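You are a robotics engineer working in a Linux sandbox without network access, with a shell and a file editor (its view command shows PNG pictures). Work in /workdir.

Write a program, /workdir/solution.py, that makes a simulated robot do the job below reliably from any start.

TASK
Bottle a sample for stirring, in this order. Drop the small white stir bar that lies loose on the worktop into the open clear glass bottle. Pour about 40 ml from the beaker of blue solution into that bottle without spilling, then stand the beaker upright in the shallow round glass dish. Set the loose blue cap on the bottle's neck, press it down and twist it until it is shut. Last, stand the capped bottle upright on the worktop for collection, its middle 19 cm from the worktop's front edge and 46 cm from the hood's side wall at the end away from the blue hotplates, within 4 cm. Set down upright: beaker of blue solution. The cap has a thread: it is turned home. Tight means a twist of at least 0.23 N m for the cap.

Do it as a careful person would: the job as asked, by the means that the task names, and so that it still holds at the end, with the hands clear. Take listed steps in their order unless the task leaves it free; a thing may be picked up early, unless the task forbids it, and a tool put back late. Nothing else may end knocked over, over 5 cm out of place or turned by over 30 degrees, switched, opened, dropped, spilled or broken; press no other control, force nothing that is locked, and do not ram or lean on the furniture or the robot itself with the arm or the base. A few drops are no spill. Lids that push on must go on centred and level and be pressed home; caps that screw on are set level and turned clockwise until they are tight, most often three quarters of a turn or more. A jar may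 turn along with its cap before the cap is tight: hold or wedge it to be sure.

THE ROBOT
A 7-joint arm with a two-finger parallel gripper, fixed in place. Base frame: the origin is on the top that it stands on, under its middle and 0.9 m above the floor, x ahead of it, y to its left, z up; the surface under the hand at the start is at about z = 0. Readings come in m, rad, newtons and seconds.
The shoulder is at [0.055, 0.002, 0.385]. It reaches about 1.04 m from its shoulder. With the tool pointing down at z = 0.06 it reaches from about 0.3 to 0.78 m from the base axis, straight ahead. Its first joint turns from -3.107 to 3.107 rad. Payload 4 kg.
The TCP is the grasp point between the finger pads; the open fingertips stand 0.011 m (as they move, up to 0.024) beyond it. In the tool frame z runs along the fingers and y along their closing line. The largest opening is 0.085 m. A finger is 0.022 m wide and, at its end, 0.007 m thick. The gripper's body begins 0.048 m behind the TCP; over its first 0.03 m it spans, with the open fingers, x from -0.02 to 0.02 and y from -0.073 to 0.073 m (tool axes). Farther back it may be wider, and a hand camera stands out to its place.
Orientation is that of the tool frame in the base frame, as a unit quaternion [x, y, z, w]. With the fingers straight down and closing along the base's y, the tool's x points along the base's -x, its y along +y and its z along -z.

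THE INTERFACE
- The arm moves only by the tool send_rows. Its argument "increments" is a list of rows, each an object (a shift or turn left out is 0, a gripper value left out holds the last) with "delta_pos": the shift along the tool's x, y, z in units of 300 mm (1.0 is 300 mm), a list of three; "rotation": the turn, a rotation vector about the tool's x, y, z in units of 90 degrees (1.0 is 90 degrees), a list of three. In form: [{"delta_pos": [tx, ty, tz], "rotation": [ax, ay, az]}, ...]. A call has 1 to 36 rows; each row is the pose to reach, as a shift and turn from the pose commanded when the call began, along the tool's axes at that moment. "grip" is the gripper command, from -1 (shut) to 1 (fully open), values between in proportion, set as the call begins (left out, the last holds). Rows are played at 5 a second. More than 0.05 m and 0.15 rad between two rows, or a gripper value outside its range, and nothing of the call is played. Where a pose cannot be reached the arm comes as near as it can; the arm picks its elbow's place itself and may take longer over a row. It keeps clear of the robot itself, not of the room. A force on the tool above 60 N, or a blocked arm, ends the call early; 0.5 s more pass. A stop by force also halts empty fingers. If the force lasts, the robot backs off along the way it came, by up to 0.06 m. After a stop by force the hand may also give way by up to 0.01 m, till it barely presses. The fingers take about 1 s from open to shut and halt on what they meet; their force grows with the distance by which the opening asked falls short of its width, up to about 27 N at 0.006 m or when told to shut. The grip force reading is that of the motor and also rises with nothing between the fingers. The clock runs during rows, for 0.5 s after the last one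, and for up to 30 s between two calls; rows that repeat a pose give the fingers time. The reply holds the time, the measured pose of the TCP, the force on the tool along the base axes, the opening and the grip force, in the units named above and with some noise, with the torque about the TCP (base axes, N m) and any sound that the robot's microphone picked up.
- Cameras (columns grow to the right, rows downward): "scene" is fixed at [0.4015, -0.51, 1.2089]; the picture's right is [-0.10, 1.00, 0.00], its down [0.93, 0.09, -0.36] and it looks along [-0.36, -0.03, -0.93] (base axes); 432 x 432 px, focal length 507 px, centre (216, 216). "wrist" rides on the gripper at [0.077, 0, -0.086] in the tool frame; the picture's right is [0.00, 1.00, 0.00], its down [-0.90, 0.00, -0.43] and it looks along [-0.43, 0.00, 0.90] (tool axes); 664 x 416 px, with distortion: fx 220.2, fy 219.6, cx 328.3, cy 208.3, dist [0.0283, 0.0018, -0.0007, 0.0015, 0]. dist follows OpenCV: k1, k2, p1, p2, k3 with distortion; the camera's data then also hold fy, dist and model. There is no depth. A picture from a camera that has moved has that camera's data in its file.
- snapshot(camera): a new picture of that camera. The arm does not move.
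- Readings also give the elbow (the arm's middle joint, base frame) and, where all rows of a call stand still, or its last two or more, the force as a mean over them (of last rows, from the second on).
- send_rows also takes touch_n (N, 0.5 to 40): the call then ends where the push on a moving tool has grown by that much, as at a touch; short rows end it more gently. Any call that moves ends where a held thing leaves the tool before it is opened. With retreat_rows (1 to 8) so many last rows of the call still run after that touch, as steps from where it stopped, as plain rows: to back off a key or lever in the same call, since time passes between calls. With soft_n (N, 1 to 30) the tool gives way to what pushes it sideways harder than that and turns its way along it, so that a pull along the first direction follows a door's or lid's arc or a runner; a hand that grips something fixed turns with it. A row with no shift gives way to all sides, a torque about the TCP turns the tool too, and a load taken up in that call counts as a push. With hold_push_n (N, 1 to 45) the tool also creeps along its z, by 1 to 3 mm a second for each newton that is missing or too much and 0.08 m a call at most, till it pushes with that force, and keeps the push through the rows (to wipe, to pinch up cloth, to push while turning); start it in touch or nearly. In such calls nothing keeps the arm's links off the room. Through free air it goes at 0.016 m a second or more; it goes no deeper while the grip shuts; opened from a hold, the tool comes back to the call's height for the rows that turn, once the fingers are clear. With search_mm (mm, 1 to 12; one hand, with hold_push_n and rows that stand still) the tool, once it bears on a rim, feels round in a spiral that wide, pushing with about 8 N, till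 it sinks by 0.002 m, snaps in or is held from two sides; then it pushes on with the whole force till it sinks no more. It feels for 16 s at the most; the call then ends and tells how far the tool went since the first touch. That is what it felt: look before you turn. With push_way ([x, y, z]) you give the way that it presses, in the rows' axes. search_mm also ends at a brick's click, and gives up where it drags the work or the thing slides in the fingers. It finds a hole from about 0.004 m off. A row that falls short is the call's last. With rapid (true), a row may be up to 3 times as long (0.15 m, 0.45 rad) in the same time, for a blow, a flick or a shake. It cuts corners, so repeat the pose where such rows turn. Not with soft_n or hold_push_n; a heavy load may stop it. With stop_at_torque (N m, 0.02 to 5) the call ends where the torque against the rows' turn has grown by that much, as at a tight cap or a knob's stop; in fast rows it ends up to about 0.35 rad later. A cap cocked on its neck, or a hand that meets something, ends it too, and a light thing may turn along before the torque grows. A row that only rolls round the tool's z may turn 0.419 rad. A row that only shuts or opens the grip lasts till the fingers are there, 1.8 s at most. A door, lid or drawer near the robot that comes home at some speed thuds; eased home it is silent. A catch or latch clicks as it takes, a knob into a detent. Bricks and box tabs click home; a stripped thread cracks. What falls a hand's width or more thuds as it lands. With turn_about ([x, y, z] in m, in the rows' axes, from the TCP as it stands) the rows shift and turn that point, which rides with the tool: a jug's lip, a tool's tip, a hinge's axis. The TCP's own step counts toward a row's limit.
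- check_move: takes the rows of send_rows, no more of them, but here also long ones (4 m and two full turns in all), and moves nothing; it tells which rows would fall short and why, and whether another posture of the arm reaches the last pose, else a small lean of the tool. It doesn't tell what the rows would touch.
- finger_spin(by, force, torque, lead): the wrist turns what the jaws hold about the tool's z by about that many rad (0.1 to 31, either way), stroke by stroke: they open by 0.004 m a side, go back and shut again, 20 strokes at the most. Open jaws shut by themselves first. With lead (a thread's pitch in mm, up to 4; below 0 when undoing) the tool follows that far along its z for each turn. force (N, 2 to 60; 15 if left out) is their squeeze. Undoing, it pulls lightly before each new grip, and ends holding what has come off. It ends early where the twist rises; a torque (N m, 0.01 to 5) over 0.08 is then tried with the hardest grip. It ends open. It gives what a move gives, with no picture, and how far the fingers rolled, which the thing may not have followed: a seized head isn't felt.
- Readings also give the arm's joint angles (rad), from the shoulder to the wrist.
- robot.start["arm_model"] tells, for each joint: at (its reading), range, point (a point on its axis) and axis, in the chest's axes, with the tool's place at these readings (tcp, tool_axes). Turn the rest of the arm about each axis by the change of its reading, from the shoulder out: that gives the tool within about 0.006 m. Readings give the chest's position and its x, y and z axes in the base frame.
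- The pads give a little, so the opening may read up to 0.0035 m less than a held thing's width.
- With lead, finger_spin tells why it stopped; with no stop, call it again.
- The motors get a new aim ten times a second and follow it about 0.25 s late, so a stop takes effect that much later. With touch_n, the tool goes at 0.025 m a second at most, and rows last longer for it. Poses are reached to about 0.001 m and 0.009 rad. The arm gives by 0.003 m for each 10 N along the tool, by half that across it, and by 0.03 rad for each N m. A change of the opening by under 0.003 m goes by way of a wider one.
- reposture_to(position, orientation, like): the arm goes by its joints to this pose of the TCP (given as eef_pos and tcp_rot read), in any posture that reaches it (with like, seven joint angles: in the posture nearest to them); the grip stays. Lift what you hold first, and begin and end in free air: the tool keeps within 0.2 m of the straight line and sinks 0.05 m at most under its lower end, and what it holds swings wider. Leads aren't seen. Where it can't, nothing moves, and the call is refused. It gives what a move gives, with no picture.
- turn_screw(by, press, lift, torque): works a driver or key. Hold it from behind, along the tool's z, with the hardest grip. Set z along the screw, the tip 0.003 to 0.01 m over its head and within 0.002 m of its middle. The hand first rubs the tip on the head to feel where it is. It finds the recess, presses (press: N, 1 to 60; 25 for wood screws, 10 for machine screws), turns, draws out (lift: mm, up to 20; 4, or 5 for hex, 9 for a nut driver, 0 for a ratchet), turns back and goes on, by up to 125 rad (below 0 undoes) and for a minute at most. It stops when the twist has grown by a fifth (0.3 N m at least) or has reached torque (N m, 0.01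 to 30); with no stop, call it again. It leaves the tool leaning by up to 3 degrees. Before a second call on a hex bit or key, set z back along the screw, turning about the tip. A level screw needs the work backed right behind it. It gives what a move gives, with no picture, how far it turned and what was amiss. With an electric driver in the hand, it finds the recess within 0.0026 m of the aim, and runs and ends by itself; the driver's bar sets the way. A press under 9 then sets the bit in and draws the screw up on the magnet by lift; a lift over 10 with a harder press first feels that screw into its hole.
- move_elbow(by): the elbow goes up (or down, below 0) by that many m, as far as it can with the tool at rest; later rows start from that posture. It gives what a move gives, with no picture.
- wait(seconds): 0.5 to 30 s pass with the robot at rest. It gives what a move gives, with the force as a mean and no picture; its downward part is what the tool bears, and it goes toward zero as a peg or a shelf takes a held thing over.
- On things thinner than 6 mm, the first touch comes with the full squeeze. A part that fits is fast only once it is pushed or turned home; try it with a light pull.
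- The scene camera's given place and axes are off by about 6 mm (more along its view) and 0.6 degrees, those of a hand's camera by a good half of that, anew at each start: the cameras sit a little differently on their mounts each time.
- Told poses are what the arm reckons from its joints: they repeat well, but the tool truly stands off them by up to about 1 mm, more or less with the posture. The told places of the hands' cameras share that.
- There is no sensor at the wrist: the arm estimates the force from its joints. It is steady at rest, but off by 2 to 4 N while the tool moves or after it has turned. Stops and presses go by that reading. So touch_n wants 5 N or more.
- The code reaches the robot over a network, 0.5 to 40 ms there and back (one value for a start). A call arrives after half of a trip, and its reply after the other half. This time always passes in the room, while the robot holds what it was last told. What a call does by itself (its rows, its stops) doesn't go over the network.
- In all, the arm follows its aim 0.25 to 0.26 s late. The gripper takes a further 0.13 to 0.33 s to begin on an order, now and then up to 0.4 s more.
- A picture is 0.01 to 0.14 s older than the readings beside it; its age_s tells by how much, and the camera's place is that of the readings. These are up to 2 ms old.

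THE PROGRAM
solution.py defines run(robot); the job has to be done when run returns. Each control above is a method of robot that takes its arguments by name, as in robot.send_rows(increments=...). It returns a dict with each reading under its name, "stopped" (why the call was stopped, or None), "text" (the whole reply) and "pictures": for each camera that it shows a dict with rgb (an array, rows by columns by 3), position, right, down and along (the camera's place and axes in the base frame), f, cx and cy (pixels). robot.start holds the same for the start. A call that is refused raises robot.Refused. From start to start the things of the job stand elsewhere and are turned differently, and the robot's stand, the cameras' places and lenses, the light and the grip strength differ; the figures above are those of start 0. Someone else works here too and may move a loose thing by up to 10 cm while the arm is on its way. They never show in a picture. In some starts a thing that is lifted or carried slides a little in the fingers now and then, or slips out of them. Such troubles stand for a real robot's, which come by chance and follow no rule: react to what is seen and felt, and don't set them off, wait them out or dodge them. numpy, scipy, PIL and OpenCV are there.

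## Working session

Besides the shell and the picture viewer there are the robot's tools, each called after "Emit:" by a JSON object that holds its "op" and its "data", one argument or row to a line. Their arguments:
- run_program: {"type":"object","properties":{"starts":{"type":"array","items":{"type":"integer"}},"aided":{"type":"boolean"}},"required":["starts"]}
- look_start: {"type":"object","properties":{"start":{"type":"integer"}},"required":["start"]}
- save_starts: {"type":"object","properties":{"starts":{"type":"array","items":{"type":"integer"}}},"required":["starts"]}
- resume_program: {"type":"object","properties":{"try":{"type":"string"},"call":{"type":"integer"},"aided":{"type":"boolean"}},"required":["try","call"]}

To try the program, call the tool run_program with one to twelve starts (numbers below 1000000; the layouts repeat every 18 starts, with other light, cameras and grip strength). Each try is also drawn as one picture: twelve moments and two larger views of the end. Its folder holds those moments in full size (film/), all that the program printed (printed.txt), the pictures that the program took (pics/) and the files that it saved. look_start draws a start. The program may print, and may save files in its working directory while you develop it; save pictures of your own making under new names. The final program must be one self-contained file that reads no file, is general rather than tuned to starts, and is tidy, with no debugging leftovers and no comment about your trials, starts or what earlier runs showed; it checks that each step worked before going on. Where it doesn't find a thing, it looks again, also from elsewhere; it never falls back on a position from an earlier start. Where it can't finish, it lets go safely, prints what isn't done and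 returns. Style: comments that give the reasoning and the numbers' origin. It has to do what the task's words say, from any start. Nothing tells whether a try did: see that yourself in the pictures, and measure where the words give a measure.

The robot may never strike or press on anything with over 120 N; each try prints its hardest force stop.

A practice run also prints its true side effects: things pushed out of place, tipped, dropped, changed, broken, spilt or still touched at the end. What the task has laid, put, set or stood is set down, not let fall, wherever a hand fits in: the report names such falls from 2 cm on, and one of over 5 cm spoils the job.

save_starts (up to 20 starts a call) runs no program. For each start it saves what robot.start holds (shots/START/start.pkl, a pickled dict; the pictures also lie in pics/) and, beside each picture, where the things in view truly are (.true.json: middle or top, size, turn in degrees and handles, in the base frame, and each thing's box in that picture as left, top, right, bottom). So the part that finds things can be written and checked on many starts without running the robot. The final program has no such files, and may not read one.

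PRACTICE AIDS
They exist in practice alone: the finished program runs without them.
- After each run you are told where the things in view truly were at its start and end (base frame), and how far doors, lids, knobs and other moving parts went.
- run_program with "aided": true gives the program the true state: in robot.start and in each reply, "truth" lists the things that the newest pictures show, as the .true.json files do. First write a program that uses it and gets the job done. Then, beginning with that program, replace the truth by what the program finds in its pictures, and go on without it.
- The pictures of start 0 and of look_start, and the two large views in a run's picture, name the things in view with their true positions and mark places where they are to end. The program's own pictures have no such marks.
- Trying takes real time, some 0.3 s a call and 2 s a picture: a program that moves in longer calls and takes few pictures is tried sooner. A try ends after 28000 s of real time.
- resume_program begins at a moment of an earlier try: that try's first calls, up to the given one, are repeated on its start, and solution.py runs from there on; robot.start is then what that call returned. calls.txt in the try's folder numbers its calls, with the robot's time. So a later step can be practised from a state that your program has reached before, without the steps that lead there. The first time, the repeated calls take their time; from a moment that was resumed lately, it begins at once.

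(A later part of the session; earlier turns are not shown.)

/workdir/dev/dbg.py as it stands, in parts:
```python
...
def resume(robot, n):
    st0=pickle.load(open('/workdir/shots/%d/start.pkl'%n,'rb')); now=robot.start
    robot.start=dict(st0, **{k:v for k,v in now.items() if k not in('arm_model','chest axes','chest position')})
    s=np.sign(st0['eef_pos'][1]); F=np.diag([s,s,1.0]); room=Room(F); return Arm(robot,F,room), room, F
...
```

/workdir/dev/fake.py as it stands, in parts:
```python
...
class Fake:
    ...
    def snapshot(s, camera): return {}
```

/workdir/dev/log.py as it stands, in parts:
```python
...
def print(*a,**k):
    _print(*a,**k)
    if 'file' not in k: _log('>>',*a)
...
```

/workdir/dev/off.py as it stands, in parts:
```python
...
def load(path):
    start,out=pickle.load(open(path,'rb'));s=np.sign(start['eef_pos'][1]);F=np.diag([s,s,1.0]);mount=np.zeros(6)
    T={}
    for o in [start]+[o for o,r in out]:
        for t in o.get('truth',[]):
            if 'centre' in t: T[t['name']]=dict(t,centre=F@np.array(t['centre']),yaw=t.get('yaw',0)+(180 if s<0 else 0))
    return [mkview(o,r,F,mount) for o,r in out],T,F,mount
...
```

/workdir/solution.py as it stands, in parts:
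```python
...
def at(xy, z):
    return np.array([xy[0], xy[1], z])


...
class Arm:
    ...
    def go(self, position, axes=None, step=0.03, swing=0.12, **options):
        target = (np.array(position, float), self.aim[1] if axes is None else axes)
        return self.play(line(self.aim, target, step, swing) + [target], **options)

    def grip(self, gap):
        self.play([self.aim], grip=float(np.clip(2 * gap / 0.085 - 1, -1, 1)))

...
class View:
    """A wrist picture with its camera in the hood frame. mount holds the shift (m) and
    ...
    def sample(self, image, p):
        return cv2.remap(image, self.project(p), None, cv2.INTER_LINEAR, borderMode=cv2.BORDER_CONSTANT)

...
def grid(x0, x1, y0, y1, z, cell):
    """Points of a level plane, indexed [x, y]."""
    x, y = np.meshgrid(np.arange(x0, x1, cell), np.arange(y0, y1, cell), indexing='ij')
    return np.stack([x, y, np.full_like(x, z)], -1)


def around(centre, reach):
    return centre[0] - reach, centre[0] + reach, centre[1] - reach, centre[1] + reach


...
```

```bash
cd /workdir && cat > dev/tbarw.py <<'EOF'
import pickle,glob,sys,numpy as np
sys.path.insert(0,'/workdir')
for run in sys.argv[1:]:
    out=[]
    for f in sorted(glob.glob(f'/workdir/runs/{run}/v*.pkl')):
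        args,places,hold,T=pickle.load(open(f,'rb'))
        b,o=T.get('long stir bar'),T.get('sample bottle')
        if b and o and np.hypot(*(np.array(b['centre'])-o['centre'])[:2])<0.04 and b['centre'][2]<0.05:
            d=(np.array(b['centre'])-o['centre'])[:2]; a=np.radians(o['yaw']); d=np.array([[np.cos(a),np.sin(a)],[-np.sin(a),np.cos(a)]])@d
            s='(%d,%d,%d;%d)'%(round(1000*d[0]),round(1000*d[1]),round(1000*b['centre'][2]),(b['yaw']-o['yaw'])%180)
            out.append(f[-7:-4].lstrip('0')+s)
    print(run,' '.join(out[-14:]))
EOF
python3 dev/tbarw.py 027_start{1,10,11,12,14,15,16,23} 022_start{3,4,5,8,9}
```

```text
027_start1 35(-5,9,10;115) 36(-5,9,10;115) 37(-5,9,10;115) 38(-5,8,10;115) 39(-5,8,10;115) 40(-5,9,10;114) 41(-5,9,10;114) 42(-5,9,10;115) 43(-5,9,10;115) 44(-5,9,10;115) 45(-5,9,10;115) 46(-4,9,10;115) 47(-4,9,10;115) 48(-5,8,10;115)
027_start10 60(-7,16,10;14) 61(-7,16,10;14) 62(-7,16,10;14) 63(1,21,10;6) 64(1,21,10;6) 65(-1,17,10;7) 66(-1,17,10;7) 67(3,16,10;155) 68(3,16,10;155) 69(10,-3,11;139) 70(10,-3,10;135) 71(1,-5,10;145) 72(9,-4,10;153) 73(-7,-7,12;165)
027_start11 30(20,8,22;22) 31(20,8,22;22) 32(20,8,22;22) 33(21,9,22;22) 34(21,9,22;22) 35(20,10,22;22) 36(20,10,22;22) 37(20,9,22;22) 38(20,9,22;22) 39(21,9,22;22) 40(21,9,22;22) 41(20,8,22;22) 42(20,8,22;22) 43(20,10,22;22)
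027_start12 33(4,11,10;21) 34(4,11,10;21) 35(4,11,10;21) 36(4,11,10;21) 37(4,11,10;21) 38(4,11,10;20) 39(4,11,10;20) 40(5,11,10;21) 41(5,11,10;21) 42(4,11,10;21) 43(4,11,10;21) 44(5,11,10;21) 45(5,11,10;21) 46(5,12,10;21)
027_start14 77(8,-10,10;45) 78(8,-10,10;45) 79(8,-10,10;45) 80(8,-10,10;45) 81(8,-10,10;45) 82(8,-10,10;45) 83(8,-10,10;45) 84(8,-10,10;45) 85(8,-10,10;45) 86(8,-9,10;45) 87(8,-9,10;45) 88(8,-8,10;45) 89(8,-8,10;45) 90(8,-9,10;45)
027_start15 24(8,-4,10;137) 25(8,-4,10;137)
027_start16 47(-9,-14,10;141) 48(-9,-14,10;141) 49(-9,-14,10;141) 50(-15,-9,10;141) 51(-15,-9,10;141) 52(-8,-16,10;136) 53(-8,-16,10;136) 54(0,-14,10;153) 55(0,-14,10;153) 56(-3,-13,10;0) 57(-3,-13,10;0) 58(0,-8,10;171) 59(2,-8,10;170) 60(2,2,10;149)
027_start23 29(15,-11,21;171) 30(15,-11,21;171) 31(15,-11,21;171) 32(15,-11,21;171) 33(15,-11,21;171) 34(16,-11,21;171) 35(16,-11,21;171) 36(15,-12,21;171) 37(15,-12,21;171) 38(16,-12,21;171) 39(16,-12,21;171) 40(15,-12,21;170) 41(15,-12,21;170) 42(15,-12,21;170)
022_start3 40(0,0,10;56) 41(0,0,10;56)
022_start4 30(-10,-3,10;108) 31(-10,-3,10;108) 32(-10,-3,10;108) 33(-10,-3,10;106) 34(-10,-3,10;106) 35(-9,-9,10;114) 36(-9,-9,10;114) 37(-6,-14,10;113) 38(-2,-15,10;113) 39(-1,-2,10;109) 40(-1,-2,10;109) 41(4,0,10;116) 42(4,0,10;116) 43(3,1,10;116)
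022_start5 138(13,-16,10;35) 139(13,-16,10;35) 140(13,-16,10;35) 141(9,-9,10;34) 142(9,-9,10;34) 143(15,-3,10;31) 144(15,-3,10;31) 145(15,-1,10;26) 146(15,-1,10;26) 147(14,-1,10;145) 148(14,-1,10;145) 149(-6,-13,10;159) 150(-6,-13,10;159) 151(-6,-13,10;159)
022_start8 32(-3,2,10;160) 33(-3,2,10;160) 34(-3,2,10;160) 35(-3,2,10;160) 36(-3,2,10;160) 37(-3,2,10;160) 38(-3,2,10;160) 39(-3,2,10;160) 40(-3,2,10;160) 41(-3,2,10;160) 42(-3,2,10;160) 43(-2,2,10;159) 44(-2,2,10;159) 45(-3,1,10;160)
022_start9 106(0,16,10;8) 107(0,16,10;8) 108(0,16,10;8) 109(0,16,10;8) 110(0,16,10;8) 111(-1,16,10;8) 112(-1,16,10;8) 113(0,16,10;8) 114(0,16,10;8) 115(-1,17,10;8) 116(-1,17,10;8) 117(-1,16,10;8) 118(-1,16,10;8) 119(-1,17,10;8)
```

```bash
cd /workdir && for r in 027_start10 027_start16 022_start4 027_start1 027_start12; do echo $r; awk '/Next: set the cap/{f=1} /Next: tighten/{f=0} f' runs/$r/log.txt | awk '/END bring/{f=1} f' | grep -v -E "^(CALL|END)" | cut -c1-140; grep REL runs/$r/log.txt | sed 's/.*REL//' | uniq | tr '\n' ';'; echo; done
```

```text
027_start10
  347.1 [-0.0113, 0.4949, 0.2146] az30 l0 gap 0.0468 ff 21.4 F [-1.6, -1.4, -0.4] Tz -0.18
  348.5 [-0.0116, 0.4946, 0.1709] az30 l0 gap 0.0468 ff 21.5 F [-2.1, -1.3, -1.0] Tz 0.12
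  350.6 [-0.0113, 0.4947, 0.1618] az30 l0 gap 0.0468 ff 21.5 F [0.9, -0.3, 2.0] Tz -0.07 stopped in row 8: the force on the tool changed by 
  351.5 [-0.0117, 0.4947, 0.1645] az30 l-0 gap 0.0468 ff 21.6 F [1.7, 0.3, -2.0] Tz -0.2
  354.4 [-0.0124, 0.4948, 0.1464] az30 l-0 gap 0.0468 ff 21.2 F [-0.8, 1.0, 2.4] Tz 0.2 stopped in row 12: the force on the tool changed by 
  355.7 [-0.0124, 0.4947, 0.1464] az30 l-0 gap 0.066 ff 0.0 F [-0.3, 1.2, 2.3] Tz 0.17
  357.2 [-0.0125, 0.4947, 0.2147] az30 l-0 gap 0.066 ff 0.0 F [-0.6, 1.0, 0.3] Tz -0.02
 309 z 0.202; 309 z 0.133; 119 z 0.132; 288 z 0.13; 21 z 0.129;
027_start16
  297.9 [0.0168, 0.5604, 0.2154] az60 l0 gap 0.0468 ff 23.5 F [0.4, 0.4, 0.1] Tz -0.13
  299.3 [0.0172, 0.5609, 0.1711] az60 l0 gap 0.0468 ff 23.5 F [0.4, 2.1, -1.5] Tz -0.01
  302.7 [0.0177, 0.5613, 0.1466] az60 l0 gap 0.0468 ff 23.7 F [-0.3, -1.2, 2.0] Tz -0.05 stopped in row 15: the force on the tool changed by
  303.9 [0.0177, 0.5613, 0.1466] az60 l0 gap 0.066 ff 0.1 F [-0.3, -1.0, 1.6] Tz -0.07
  305.4 [0.0174, 0.5604, 0.215] az60 l0 gap 0.066 ff 0.0 F [0.5, -2.2, 2.0] Tz -0.13
 280 z 0.202; 280 z 0.133; 90 z 0.132; 260 z 0.13; 353 z 0.129; 352 z 0.129;
022_start4
  167.3 [0.0232, 0.4813, 0.2147] az0 l-0 gap 0.0468 ff 27.7 F [0.3, 0.5, -0.4] Tz 0.0
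  168.7 [0.0229, 0.4814, 0.1711] az0 l-0 gap 0.0468 ff 28.0 F [-0.5, 0.8, -0.6] Tz 0.04
  170.7 [0.0228, 0.4817, 0.1621] az0 l-0 gap 0.0468 ff 28.0 F [1.1, -0.9, 0.0] Tz 0.03 stopped in row 7: the force on the tool changed by as
  171.6 [0.023, 0.4816, 0.1652] az0 l-0 gap 0.0468 ff 27.6 F [1.5, -1.5, 0.8] Tz 0.02
  174.7 [0.0227, 0.4814, 0.1467] az0 l-0 gap 0.0468 ff 27.7 F [0.3, -0.2, -0.3] Tz -0.02 stopped in row 13: the force on the tool changed by
  175.8 [0.0227, 0.4814, 0.1466] az0 l-0 gap 0.0659 ff 0.1 F [-0.0, 0.4, -0.4] Tz -0.01
  177.3 [0.0223, 0.4815, 0.2157] az-0 l0 gap 0.0659 ff 0.1 F [-1.2, 0.0, -1.4] Tz -0.03
 119 z 0.202; 120 z 0.133; 289 z 0.132; 99 z 0.13; 191 z 0.129;
027_start1
  202.0 [-0.0081, 0.527, 0.2134] az60 l-0 gap 0.0467 ff 38.0 F [0.9, 0.7, 0.2] Tz 0.09
  203.3 [-0.0085, 0.5268, 0.17] az60 l0 gap 0.0467 ff 38.1 F [0.4, -0.3, 0.4] Tz -0.04
  207.0 [-0.0088, 0.5264, 0.1451] az60 l-0 gap 0.0467 ff 37.7 F [0.0, -0.4, 0.6] Tz 0.2 stopped in row 16: the force on the tool changed by 
  208.1 [-0.0088, 0.5264, 0.145] az60 l-0 gap 0.0655 ff 0.0 F [0.1, -0.3, 0.2] Tz 0.2
  209.6 [-0.0084, 0.5268, 0.2154] az60 l-0 gap 0.0655 ff 0.0 F [-0.5, -0.7, 0.4] Tz -0.01
 345 z 0.202; 345 z 0.133; 155 z 0.132; 324 z 0.13; 56 z 0.129; 57 z 0.129;
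027_start12
  236.3 [-0.0148, 0.5401, 0.2173] az60 l-0 gap 0.0468 ff 21.4 F [-0.2, 0.5, -1.5] Tz -0.13
  237.7 [-0.0142, 0.5394, 0.1727] az60 l-0 gap 0.0468 ff 21.5 F [0.6, 0.9, -0.9] Tz -0.1
  239.8 [-0.0142, 0.5396, 0.1635] az60 l-0 gap 0.0468 ff 21.4 F [0.2, -0.1, 1.1] Tz 0.01 stopped in row 8: the force on the tool changed by 
  240.7 [-0.0131, 0.5396, 0.1669] az60 l-0 gap 0.0468 ff 21.8 F [-0.6, 0.5, 0.1] Tz -0.12
  242.2 [-0.013, 0.5389, 0.1639] az60 l-0 gap 0.0468 ff 22.2 F [0.5, 0.6, 1.5] Tz 0.24 stopped in row 5: the force on the tool changed by as
  243.3 [-0.0132, 0.5396, 0.1694] az60 l-0 gap 0.0468 ff 21.8 F [-0.9, -1.2, -0.4] Tz 0.03
  245.1 [-0.0122, 0.5401, 0.164] az60 l-0 gap 0.0468 ff 22.0 F [0.7, 0.0, 0.3] Tz 0.18 stopped in row 6: the force on the tool changed by as
  246.3 [-0.0141, 0.5394, 0.1695] az60 l0 gap 0.0468 ff 22.5 F [0.1, 1.0, -0.2] Tz 0.0
  248.2 [-0.0137, 0.5399, 0.1639] az60 l0 gap 0.0468 ff 22.2 F [0.2, -1.1, -0.1] Tz -0.1 stopped in row 7: the force on the tool changed by 
  249.3 [-0.0124, 0.5389, 0.1695] az60 l-0 gap 0.0468 ff 21.2 F [0.1, -0.5, 0.8] Tz 0.14
  252.3 [-0.0127, 0.5389, 0.1481] az60 l-0 gap 0.0468 ff 22.3 F [-0.1, -0.6, 2.3] Tz -0.1
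  253.5 [-0.0126, 0.539, 0.1481] az60 l-0 gap 0.0468 ff 21.6 F [0.0, -0.5, 1.5] Tz -0.04 stopped in row 3: the force on the tool changed by 
  254.5 [-0.0124, 0.5382, 0.1518] az60 l-0 gap 0.0468 ff 21.3 F [-0.9, -0.6, 0.2] Tz 0.07
  256.0 [-0.0127, 0.538, 0.1482] az60 l-0 gap 0.0468 ff 21.5 F [-1.2, -0.3, 0.8] Tz 0.13 stopped in row 5: the force on the tool changed by 
  257.1 [-0.0124, 0.5381, 0.1482] az60 l-0 gap 0.0659 ff 0.0 F [-0.8, -0.4, 0.7] Tz 0.16
  258.6 [-0.0125, 0.5382, 0.2152] az60 l-0 gap 0.0659 ff 0.0 F [-0.4, 0.1, 1.0] Tz -0.05
 21 z 0.203; 25 z 0.133; 194 z 0.132; 4 z 0.13; 108 z 0.129;
```

```bash
cd /workdir && tail -3 runs/027_start10/calls.txt; tail -12 runs/027_start10/log.txt | cut -c1-150; cat > dev/exp_bar.py <<'EOF'
def run(robot):
    a, room, F = resume(robot, 10)
    def watch(tag,n=8,dt=1.0):
        out=[]
        for k in range(n):
            o = robot.snapshot(camera='wrist'); T={t['name']:t for t in o['truth']}
            b,c=T.get('long stir bar'),T.get('sample bottle')
            if b and c:
                d=np.round(1000*(np.array(b['centre'])-c['centre'])).astype(int); out.append('(%d,%d,%d;%d)'%(d[0],d[1],d[2]+68,b['yaw']))
            else: out.append('-')
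            robot.wait(seconds=dt)
        print(tag,' '.join(out),c and (c['centre'],c['yaw'],c['tilt']))
        return T
    T=watch('base'); p=F@T['cap']['centre']
    a.go(at(p,0.2)); a.go(at(p,0.144),step=0.01); a.grip(0); watch('gripped')
    a.go(at(p,0.17),step=0.01); watch('lifted')
    a.go(at(p,0.15),step=0.01); a.go(at(p,0.135),step=0.002,touch_n=6); a.grip(0.066); watch('open')
    a.go(at(p,0.215)); watch('clear')
EOF
cat src/p0*.py src/p1*.py dev/dbg.py dev/exp_bar.py > solution.py
```

```text
284 537.8 s send_rows
285 539.4 s send_rows
286 539.4 s snapshot
  534.3 [0.0207, 0.6017, 0.1557] az-0 l0 gap 0.0464 ff 21.2 F [1.1, -1.2, -4.6] Tz -0.1
CALL feel_down [6, 0.012]
  536.7 [0.0212, 0.602, 0.1438] az-0 l0 gap 0.0464 ff 21.5 F [0.7, 1.2, -1.1] Tz 0.3 stopped in row 9: the force on the tool changed by as much as was
END feel_down -0.00019999999999997797 0.0s
CALL release []
  537.8 [0.0212, 0.6021, 0.144] az-0 l0 gap 0.0665 ff 0.0 F [0.6, 1.4, -0.2] Tz 0.22
  539.4 [0.0212, 0.6014, 0.2151] az-0 l0 gap 0.0665 ff 0.1 F [-0.6, 2.1, -0.9] Tz 0.04
END release  0.0s
CALL undisturbed ['capped']
LOOK 73 dish[2, -1] beaker[1, -3] capped[0, 0] REL 21 z 0.129
END undisturbed True 0.3s
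>> Done, with 42 ml poured.
```

Emit:
{"op": "resume_program", "data": {
  "try": "027_start10",
  "call": 286,
  "aided": true
}}

```text
start 10: the program ran to its end; ended at 615 s after 88 calls; force stops 0; side effects: none; picture: runs/030_start10/film.png
truly, at the start (base frame, m): long stir bar middle [-0.025, 0.327, 0.005], turned 109.0 degrees; sample bottle middle [-0.013, 0.495, 0.068], turned -111.0 degrees; beaker of blue solution middle [0.129, 0.615, 0.038], turned -22.0 degrees; glass dish middle [0.078, 0.809, 0.007], turned -161.0 degrees; hood worktop front top [0.015, 0.41, 0.0], turned -90.0 degrees; conical flask middle [0.21, 0.38, 0.073], turned -90.0 degrees; cap middle [0.01, 0.62, 0.013], turned -90.0 degrees
truly, at the end (base frame, m): sample bottle middle [0.021, 0.603, 0.068], turned 0.0 degrees; beaker of blue solution middle [0.078, 0.809, 0.042], turned -90.0 degrees; glass dish middle [0.078, 0.809, 0.007], turned -161.0 degrees; hood worktop front top [0.015, 0.41, 0.0], turned -90.0 degrees; cap middle [0.021, 0.603, 0.129], turned -22.0 degrees; teaspoon middle [0.18, 0.75, 0.007], turned -85.0 degrees; conical flask middle [0.21, 0.38, 0.073], turned -90.0 degrees; jar lid middle [0.31, 0.775, 0.09], turned -90.0 degrees; digital scale tare button middle [0.174, 0.865, 0.019], slid to -0.0 (shut 0.0, open 0.002); small funnel middle [0.33, 0.38, 0.048], turned -90.0 degrees; lab beaker middle [0.21, 0.26, 0.048], turned -50.0 degrees; digital scale middle [0.26, 0.92, 0.009], turned -90.0 degrees
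truly, parts that move: digital scale tare button slides from 0 (shut) to 2 (open) mm: -0 at the start, -0 to -0 on the way, -0 at the end; hood fan switch turns from -11 (shut) to 11 (open) degrees: 11 at the start, 11 to 11 on the way, 11 at the end; water valve turns from 0 (shut) to 180 (open) degrees: 0 at the start, 0 to 0 on the way, 0 at the end; hood light switch turns from -11 (shut) to 11 (open) degrees: 11 at the start, 11 to 11 on the way, 11 at the end; dial turns from 0 (shut) to 355 (open) degrees: 0 at the start, 0 to 0 on the way, 0 at the end
base - - - - - - - - ([0.021, 0.602, 0.068], -1.0, 0)
gripped - - - - - - - - ([0.021, 0.602, 0.068], -1.0, 0)
lifted - - - - - - - - ([0.021, 0.603, 0.094], 0.0, 0)
open - - - - - - - - ([0.021, 0.603, 0.068], 0.0, 0)
clear - - - - - - - - ([0.021, 0.603, 0.068], 0.0, 0)
```

```bash
cd /workdir; cat src/p*.py dev/log.py > solution.py; cat > dev/mpics.py <<'EOF'
# usage: mpics.py run cols scale x0,y0,x1,y1 [skip]
import sys,glob,cv2,numpy as np
fs=sorted(glob.glob(f'/workdir/runs/{sys.argv[1]}/pics/*_wrist.png'),key=lambda f:int(f.split('/')[-1].split('_')[0])); cols,sc=int(sys.argv[2]),float(sys.argv[3]); x0,y0,x1,y1=map(int,sys.argv[4].split(','))
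if len(sys.argv)>5: fs=fs[-int(sys.argv[5]):]
ims=[cv2.resize(cv2.imread(f)[y0:y1,x0:x1],None,fx=sc,fy=sc,interpolation=cv2.INTER_CUBIC) for f in fs]
while len(ims)%cols: ims.append(ims[0]*0)
cv2.imwrite('/workdir/view/a.png',np.vstack([np.hstack(ims[i:i+cols]) for i in range(0,len(ims),cols)])); print(len(fs))
EOF
python3 dev/mpics.py 030_start10 8 1.6 280,150,380,280 40
```

```text
40
```

View /workdir/view/a.png

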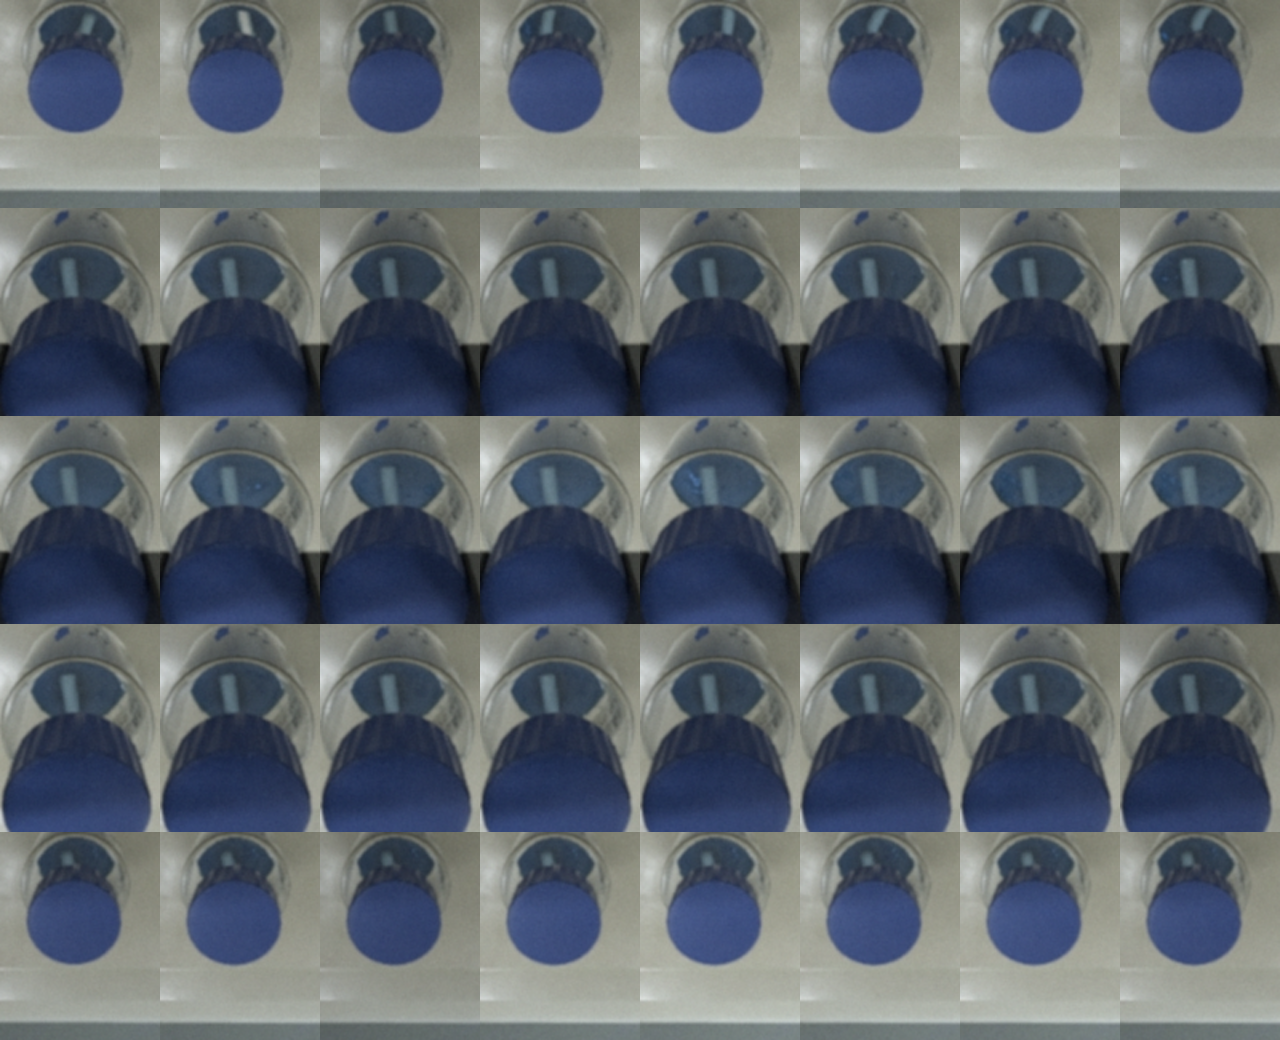

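```bash
cd /workdir && cat > dev/exp_bar.py <<'EOF'
def run(robot):
    a, room, F = resume(robot, N0)
    o = robot.snapshot(camera='wrist'); p=F@{t['name']:t for t in o['truth']}['cap']['centre']
    def watch(tag,n=5,dt=1.0):
        out=[];last=None
        for k in range(n):
            v=View(robot.snapshot(camera='wrist')['pictures']['wrist'],F,np.zeros(6),a.pose,a.gap)
            g=grid(*around(p,0.03),0.012,0.001); im=cv2.GaussianBlur(v.sample(v.grey,g),(0,0),2); im-=np.median(im)
            if last is not None: out.append('%.2f'%np.abs(im-last)[np.linalg.norm(g[...,:2]-p[:2],axis=2)<0.028].max())
            last=im; robot.wait(seconds=dt)
        print(tag,' '.join(out))
    def grip(): a.go(at(p,0.144),step=0.01); a.grip(0)
    def lift(): a.go(at(p,0.16),step=0.01); a.go(at(p,0.135),step=0.002,touch_n=6)
    def leave(): a.grip(0.066); a.go(at(p,0.215))
    PLAN
EOF
mk(){ cat src/p0*.py src/p1*.py src/p2*.py dev/dbg.py > solution.py; sed "s/N0/$1/; s/PLAN/$2/" dev/exp_bar.py >> solution.py; }; declare -f mk > dev/mk.sh
mk 10 "watch('base',25,1.5); grip(); watch('grip'); leave(); watch('left',8); grip(); lift(); leave(); watch('reset',8)"
```

```text
(no output)
```

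Emit:
{"op": "resume_program", "data": {
  "try": "027_start10",
  "call": 286,
  "aided": true
}}

```text
start 10: the program ran to its end; ended at 643 s after 103 calls; force stops 0; side effects: none; picture: runs/031_start10/film.png
truly, at the start (base frame, m): long stir bar middle [-0.025, 0.327, 0.005], turned 109.0 degrees; sample bottle middle [-0.013, 0.495, 0.068], turned -111.0 degrees; beaker of blue solution middle [0.129, 0.615, 0.038], turned -22.0 degrees; glass dish middle [0.078, 0.809, 0.007], turned -161.0 degrees; hood worktop front top [0.015, 0.41, 0.0], turned -90.0 degrees; conical flask middle [0.21, 0.38, 0.073], turned -90.0 degrees; cap middle [0.01, 0.62, 0.013], turned -90.0 degrees
truly, at the end (base frame, m): sample bottle middle [0.021, 0.602, 0.068], turned 0.0 degrees; beaker of blue solution middle [0.078, 0.809, 0.042], turned -90.0 degrees; glass dish middle [0.078, 0.809, 0.007], turned -161.0 degrees; hood worktop front top [0.015, 0.41, 0.0], turned -90.0 degrees; cap middle [0.021, 0.602, 0.129], turned -22.0 degrees; teaspoon middle [0.18, 0.75, 0.007], turned -85.0 degrees; conical flask middle [0.21, 0.38, 0.073], turned -90.0 degrees; jar lid middle [0.31, 0.775, 0.09], turned -90.0 degrees; digital scale tare button middle [0.174, 0.865, 0.019], slid to -0.0 (shut 0.0, open 0.002); small funnel middle [0.33, 0.38, 0.048], turned -90.0 degrees; lab beaker middle [0.21, 0.26, 0.048], turned -50.0 degrees; digital scale middle [0.26, 0.92, 0.009], turned -90.0 degrees
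truly, parts that move: digital scale tare button slides from 0 (shut) to 2 (open) mm: -0 at the start, -0 to -0 on the way, -0 at the end; water valve turns from 0 (shut) to 180 (open) degrees: 0 at the start, 0 to 0 on the way, 0 at the end
base 0.91 0.84 0.54 0.61 0.37 0.57 0.49 0.74 0.34 0.26 0.40 0.51 0.59 0.08 0.05 0.47 0.52 0.46 0.43 0.85 0.38 0.49 0.39 0.36
grip 0.03 0.02 0.02 0.03
left 0.05 0.03 0.03 0.03 0.03 0.03 0.02
reset 0.54 0.42 0.10 0.04 0.04 0.03 0.03
```

```bash
cd /workdir && cat > dev/tjump.py <<'EOF'
import pickle,glob,sys,numpy as np
N={'sample bottle':'bottle','beaker of blue solution':'beaker','glass dish':'dish','cap':'cap','long stir bar':'bar'}
for run in sys.argv[1:]:
    last={};out=[];washeld=set()
    for f in sorted(glob.glob(f'/workdir/runs/{run}/v*.pkl')):
        try: args,places,hold,T=pickle.load(open(f,'rb'))
        except Exception as e: continue
        for k,t in T.items():
            if 'centre' not in t: continue
            c=np.array(t['centre'])
            if k in last and np.linalg.norm(c-last[k])>0.008 and abs(c[2]-last[k][2])<0.002 and c[2]<0.08 and not(k=='long stir bar' and c[2]>0.007): out.append('%s %s %s'%(f[-7:-4],N.get(k,k),np.round(1000*(c-last[k]))[:2]))
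            last[k]=c
    print(run,out)
EOF
python3 dev/tjump.py 019_start{0,7,13,17} 022_start{3,4,5,8,9} 027_start{1,10,11,12,14,15,16,23}; grep -c "CALL seek" runs/027*/log.txt
```

```text
019_start0 ['004 test tube [  3. -60.]', '008 test tube [-35.  30.]', '009 test tube [ 35. -30.]', '010 test tube [-34. 151.]', '011 test tube [ -2. -61.]', '012 test tube [ 36. -90.]', '013 test tube [ 0. 30.]', '014 test tube [-3. 30.]', '015 test tube [  3. -30.]', '016 test tube [-3. 30.]', '017 test tube [  3. -60.]', '018 test tube [ 0. 30.]', '019 test tube [-3. 30.]', '020 test tube [  3. -30.]', '021 test tube [-3. 30.]', '022 test tube [  3. -60.]', '023 test tube [ 0. 30.]', '024 test tube [-3. 30.]', '035 test tube [  3. -60.]', '039 test tube [ 0. 30.]', '041 test tube [-36.  60.]', '043 test tube [32. 31.]', '049 test tube [  4. -91.]', '065 test tube [-3. 30.]', '067 test tube [  3. -30.]', '071 test tube [-3. 30.]', '072 test tube [  3. -60.]', '073 test tube [-35.  30.]', '074 test tube [-1. 60.]', '075 test tube [ 36. -60.]', '078 bottle [ -19. -112.]']
019_start7 ['004 test tube [ 0. 60.]', '007 test tube [-4. 61.]', '008 test tube [  4. -61.]', '009 test tube [-4. 31.]', '010 test tube [36.  0.]', '011 test tube [  -2. -121.]', '012 test tube [-34. 151.]', '016 test tube [   4. -121.]', '020 beaker [ -70. -120.]', '035 test tube [ -4. 121.]', '037 test tube [  4. -61.]', '039 bottle [-10.  87.]']
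019_start13 ['004 test tube [-4. 61.]', '008 test tube [  4. -61.]', '009 test tube [-4. 61.]', '010 test tube [  34. -151.]', '011 test tube [ 2. 60.]', '012 test tube [-36.  61.]', '013 test tube [  4. -91.]', '016 test tube [ 0. 60.]', '017 test tube [-4. 31.]', '018 test tube [  4. -91.]', '020 test tube [-4. 91.]', '021 test tube [ 0. 30.]', '022 test tube [  4. -61.]', '024 beaker [ 80. 201.]', '027 test tube [-4. 61.]', '043 bottle [-1. 90.]']
019_start17 ['004 test tube [-4. 31.]', '008 test tube [36.  0.]', '009 test tube [-36.  30.]', '010 test tube [  34. -151.]', '011 test tube [ 2. 60.]', '012 test tube [-36.  61.]', '013 cork ring [-115. -580.]', '015 cork ring [115. 580.]', '015 test tube [  4. -31.]', '016 test tube [-4. 61.]', '017 test tube [  4. -61.]', '018 test tube [-4. 31.]', '019 test tube [  4. -91.]', '020 test tube [-4. 91.]', '022 test tube [ 0. 30.]', '025 test tube [  4. -61.]', '027 test tube [-4. 61.]', '031 test tube [  0. -30.]', '033 test tube [ 36. -61.]', '035 test tube [-32. -30.]', '036 test tube [ -4. 121.]', '060 bottle [ 1. 55.]']
022_start3 ['004 test tube [-4. 31.]', '008 test tube [36.  0.]', '009 test tube [-36.  30.]', '010 test tube [  34. -151.]', '011 test tube [ 2. 60.]', '012 test tube [-36.  61.]', '013 test tube [  4. -31.]', '015 test tube [-4. 61.]', '016 test tube [   4. -121.]', '017 test tube [ 0. 60.]', '020 beaker [  7. 167.]', '024 test tube [-4. 31.]', '026 test tube [ 0. 30.]', '030 test tube [  4. -61.]', '032 test tube [ 30. -90.]', '033 test tube [-34. 121.]', '034 test tube [ 0. 30.]', '039 test tube [  4. -61.]', '040 test tube [-4. 31.]', '042 test tube [  4. -31.]', '051 test tube [-4. 31.]', '060 bottle [ 1. 98.]']
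022_start4 ['004 test tube [-4. 61.]', '008 test tube [  4. -61.]', '009 test tube [-4. 61.]', '010 test tube [  34. -151.]', '011 test tube [ 2. 60.]', '012 test tube [-36.  61.]', '015 test tube [ 0. 30.]', '016 test tube [   4. -121.]', '017 test tube [ 0. 60.]', '034 test tube [-4. 31.]', '039 bottle [-3.  9.]', '043 bottle [  4. 112.]']
022_start5 ['004 test tube [  3. -60.]', '008 test tube [-35.  30.]', '009 test tube [ 35. -30.]', '010 test tube [-34. 151.]', '011 test tube [ -2. -61.]', '012 test tube [ 36. -60.]', '014 cork ring [115. 580.]', '022 cork ring [-115. -580.]', '023 test tube [-3. 30.]', '025 test tube [  3. -60.]', '029 test tube [ 0. 30.]', '031 test tube [-36.  60.]', '033 test tube [32. 31.]', '035 cork ring [115. 580.]', '042 cork ring [-115. -580.]', '045 test tube [  4. -91.]', '049 test tube [-35.   0.]', '050 test tube [ 35. -30.]', '051 test tube [-35.  30.]', '052 test tube [32. 30.]', '053 test tube [  3. -30.]', '055 cork ring [115. 580.]', '063 cork ring [-115. -580.]', '070 test tube [-3. 30.]', '071 test tube [  3. -60.]', '072 test tube [-34. 151.]', '073 test tube [ -2. -61.]', '074 test tube [ 36. -90.]', '076 cork ring [115. 580.]', '085 cork ring [-115. -580.]', '085 test tube [ -4. 121.]', '087 test tube [   4. -121.]', '091 test tube [ 0. 30.]', '092 test tube [  0. -30.]', '093 test tube [-34. 151.]', '094 test tube [ 31. -91.]', '095 test tube [  3. -30.]', '112 test tube [-3. 30.]', '114 test tube [  3. -30.]', '118 test tube [-35.   0.]', '119 test tube [ 35. -30.]', '120 test tube [-34. 151.]', '121 test tube [ -2. -61.]', '122 test tube [ 36. -90.]', '127 test tube [ 0. 30.]', '129 test tube [  0. -30.]', '133 test tube [ 0. 30.]', '135 test tube [-36.  60.]', '137 test tube [32. 31.]', '151 bottle [ -35. -112.]']
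022_start8 ['010 test tube [  34. -121.]', '011 test tube [ 2. 60.]', '020 beaker [ -8. -55.]', '045 bottle [-16.  87.]']
022_start9 ['004 test tube [-34. 121.]', '010 test tube [  34. -121.]', '011 test tube [ 2. 60.]', '012 test tube [ -2. -60.]', '020 test tube [-30.  30.]', '022 test tube [-4. 91.]', '028 test tube [  34. -121.]', '029 test tube [-34. 121.]', '030 test tube [  34. -121.]', '031 test tube [-30.  30.]', '032 test tube [ 30. -30.]', '033 test tube [-30.  30.]', '044 test tube [ 0. 61.]', '048 test tube [  0. -61.]', '050 test tube [32. 91.]', '051 test tube [  0. -61.]', '052 test tube [-32. -30.]', '054 test tube [ -4. 121.]', '058 test tube [  34. -151.]', '060 test tube [-34. 121.]', '065 test tube [  4. -91.]', '066 test tube [ 30. -30.]', '067 test tube [ 2. 60.]', '068 test tube [ -2. -60.]', '069 test tube [-30.  91.]', '074 test tube [  0. -61.]', '076 test tube [-4. 91.]', '082 test tube [  34. -121.]', '083 test tube [-30.  91.]', '084 test tube [  0. -61.]', '095 test tube [ 30. -30.]', '097 test tube [-30.  91.]', '100 test tube [-4. 60.]', '101 test tube [   4. -121.]', '103 test tube [ 30. -30.]', '104 test tube [ 2. 60.]', '105 test tube [ -2. -60.]', '119 bottle [18. 72.]']
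027_start1 ['004 test tube [-4. 61.]', '008 test tube [ 36. -30.]', '009 test tube [-36.  30.]', '010 test tube [  34. -151.]', '011 test tube [ 2. 60.]', '012 test tube [-36.  61.]', '018 test tube [ 0. 30.]', '020 beaker [ 1. 90.]', '020 test tube [  0. -30.]', '023 test tube [ 0. 30.]', '048 bottle [29. 69.]']
027_start10 ['010 test tube [  34. -121.]', '011 test tube [ 2. 60.]', '024 test tube [-36.  91.]', '030 test tube [  34. -151.]', '031 test tube [-34. 121.]', '039 test tube [  4. -31.]', '043 test tube [-4. 61.]', '045 test tube [ 36. -30.]', '046 test tube [  0. -61.]', '073 bottle [ 38. 103.]']
027_start11 ['010 test tube [-34. 121.]', '011 test tube [ -2. -61.]', '043 bottle [-12. -86.]']
027_start12 ['010 test tube [-34. 121.]', '011 test tube [  34. -121.]', '046 bottle [-32. -66.]']
027_start14 ['004 test tube [ 0. 30.]', '008 test tube [  4. -61.]', '009 test tube [-4. 61.]', '010 test tube [  34. -151.]', '011 test tube [-34. 121.]', '012 test tube [ 0. 30.]', '013 test tube [  0. -30.]', '014 test tube [ 0. 30.]', '020 beaker [ -27. -102.]', '028 test tube [  4. -61.]', '030 test tube [-4. 61.]', '038 test tube [  0. -30.]', '047 test tube [ 0. 30.]', '051 test tube [  0. -30.]', '053 test tube [ 36. -61.]', '054 test tube [-36.  61.]', '055 test tube [ 0. 30.]', '056 test tube [  0. -30.]', '058 bottle [ 8. -4.]', '061 test tube [  4. -31.]', '064 test tube [-4. 61.]', '065 test tube [  4. -61.]', '066 test tube [-4. 31.]', '067 test tube [36.  0.]', '068 test tube [-32. -31.]', '069 test tube [-4. 61.]', '073 test tube [  0. -30.]', '079 test tube [  4. -31.]', '080 test tube [-4. 61.]', '081 test tube [  34. -151.]', '082 test tube [  2. 121.]', '083 test tube [-36.  30.]', '090 bottle [-21. 103.]']
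027_start15 ['010 test tube [-34. 121.]', '011 test tube [  34. -121.]', '013 cork ring [115. 580.]', '015 cork ring [-115. -580.]', '044 bottle [-31. -73.]']
027_start16 ['004 test tube [ -4. 121.]', '008 test tube [  4. -61.]', '009 test tube [-4. 61.]', '010 test tube [ 36. -30.]', '011 test tube [  -2. -121.]', '012 test tube [-34. 121.]', '019 test tube [ 0. 30.]', '020 test tube [  0. -30.]', '021 test tube [ 0. 30.]', '022 test tube [  0. -30.]', '023 test tube [ 0. 30.]', '030 test tube [   4. -121.]', '032 test tube [-4. 91.]', '036 test tube [  4. -31.]', '038 test tube [32. 31.]', '039 test tube [  -2. -121.]', '040 test tube [-30.  90.]', '041 test tube [-4. 61.]', '056 bottle [9. 6.]', '060 bottle [-7. 83.]']
027_start23 ['004 test tube [  3. -60.]', '008 test tube [-35.  30.]', '009 test tube [ 35. -30.]', '010 test tube [-34. 151.]', '011 test tube [ -2. -61.]', '012 test tube [ 36. -60.]', '014 cork ring [115. 580.]', '019 cork ring [-115. -580.]', '042 bottle [ -30. -116.]']
runs/027_start1/log.txt:1
runs/027_start10/log.txt:0
runs/027_start11/log.txt:0
runs/027_start12/log.txt:1
runs/027_start14/log.txt:1
runs/027_start15/log.txt:0
runs/027_start16/log.txt:0
runs/027_start23/log.txt:0
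```

```bash
cd /workdir && for f in runs/022*/log.txt runs/027*/log.txt; do echo $f $(grep "END stroke" $f | awk '{printf "%s/%s ", $4,$6}'); done
```

```text
runs/022_start3/log.txt 2.10/0.05 1.90/0.08 1.10/0.36 -0.20/0.48
runs/022_start4/log.txt 2.00/0.09 1.40/-0.14 0.80/0.44 -0.20/0.63
runs/022_start5/log.txt 2.00/0.24 1.60/-0.01 0.90/0.45 0.30/0.48
runs/022_start8/log.txt 2.20/0.14 2.10/-0.00 1.00/0.54 0.10/0.26
runs/022_start9/log.txt 2.00/0.07 2.00/0.10 1.30/0.42 -0.20/0.57
runs/027_start1/log.txt 1.70/0.23 1.90/0.10 1.00/0.46 0.20/0.56
runs/027_start10/log.txt 1.80/0.12 1.60/0.07 0.80/0.55 0.00/0.64
runs/027_start11/log.txt 1.80/0.03 1.80/0.11 1.00/0.44 0.60/0.60
runs/027_start12/log.txt 1.90/0.24 2.00/0.16 0.90/0.45
runs/027_start14/log.txt 1.80/0.14 1.90/0.03 39.80/0.34 2.00/0.74 0.00/0.65 -0.20/0.69
runs/027_start15/log.txt 1.80/0.03 1.70/0.10 1.20/0.51 0.40/0.61
runs/027_start16/log.txt 1.80/-0.11 1.80/-0.04 0.70/0.27 0.20/0.54
runs/027_start23/log.txt 1.80/0.14 1.80/0.19 0.80/0.50
```

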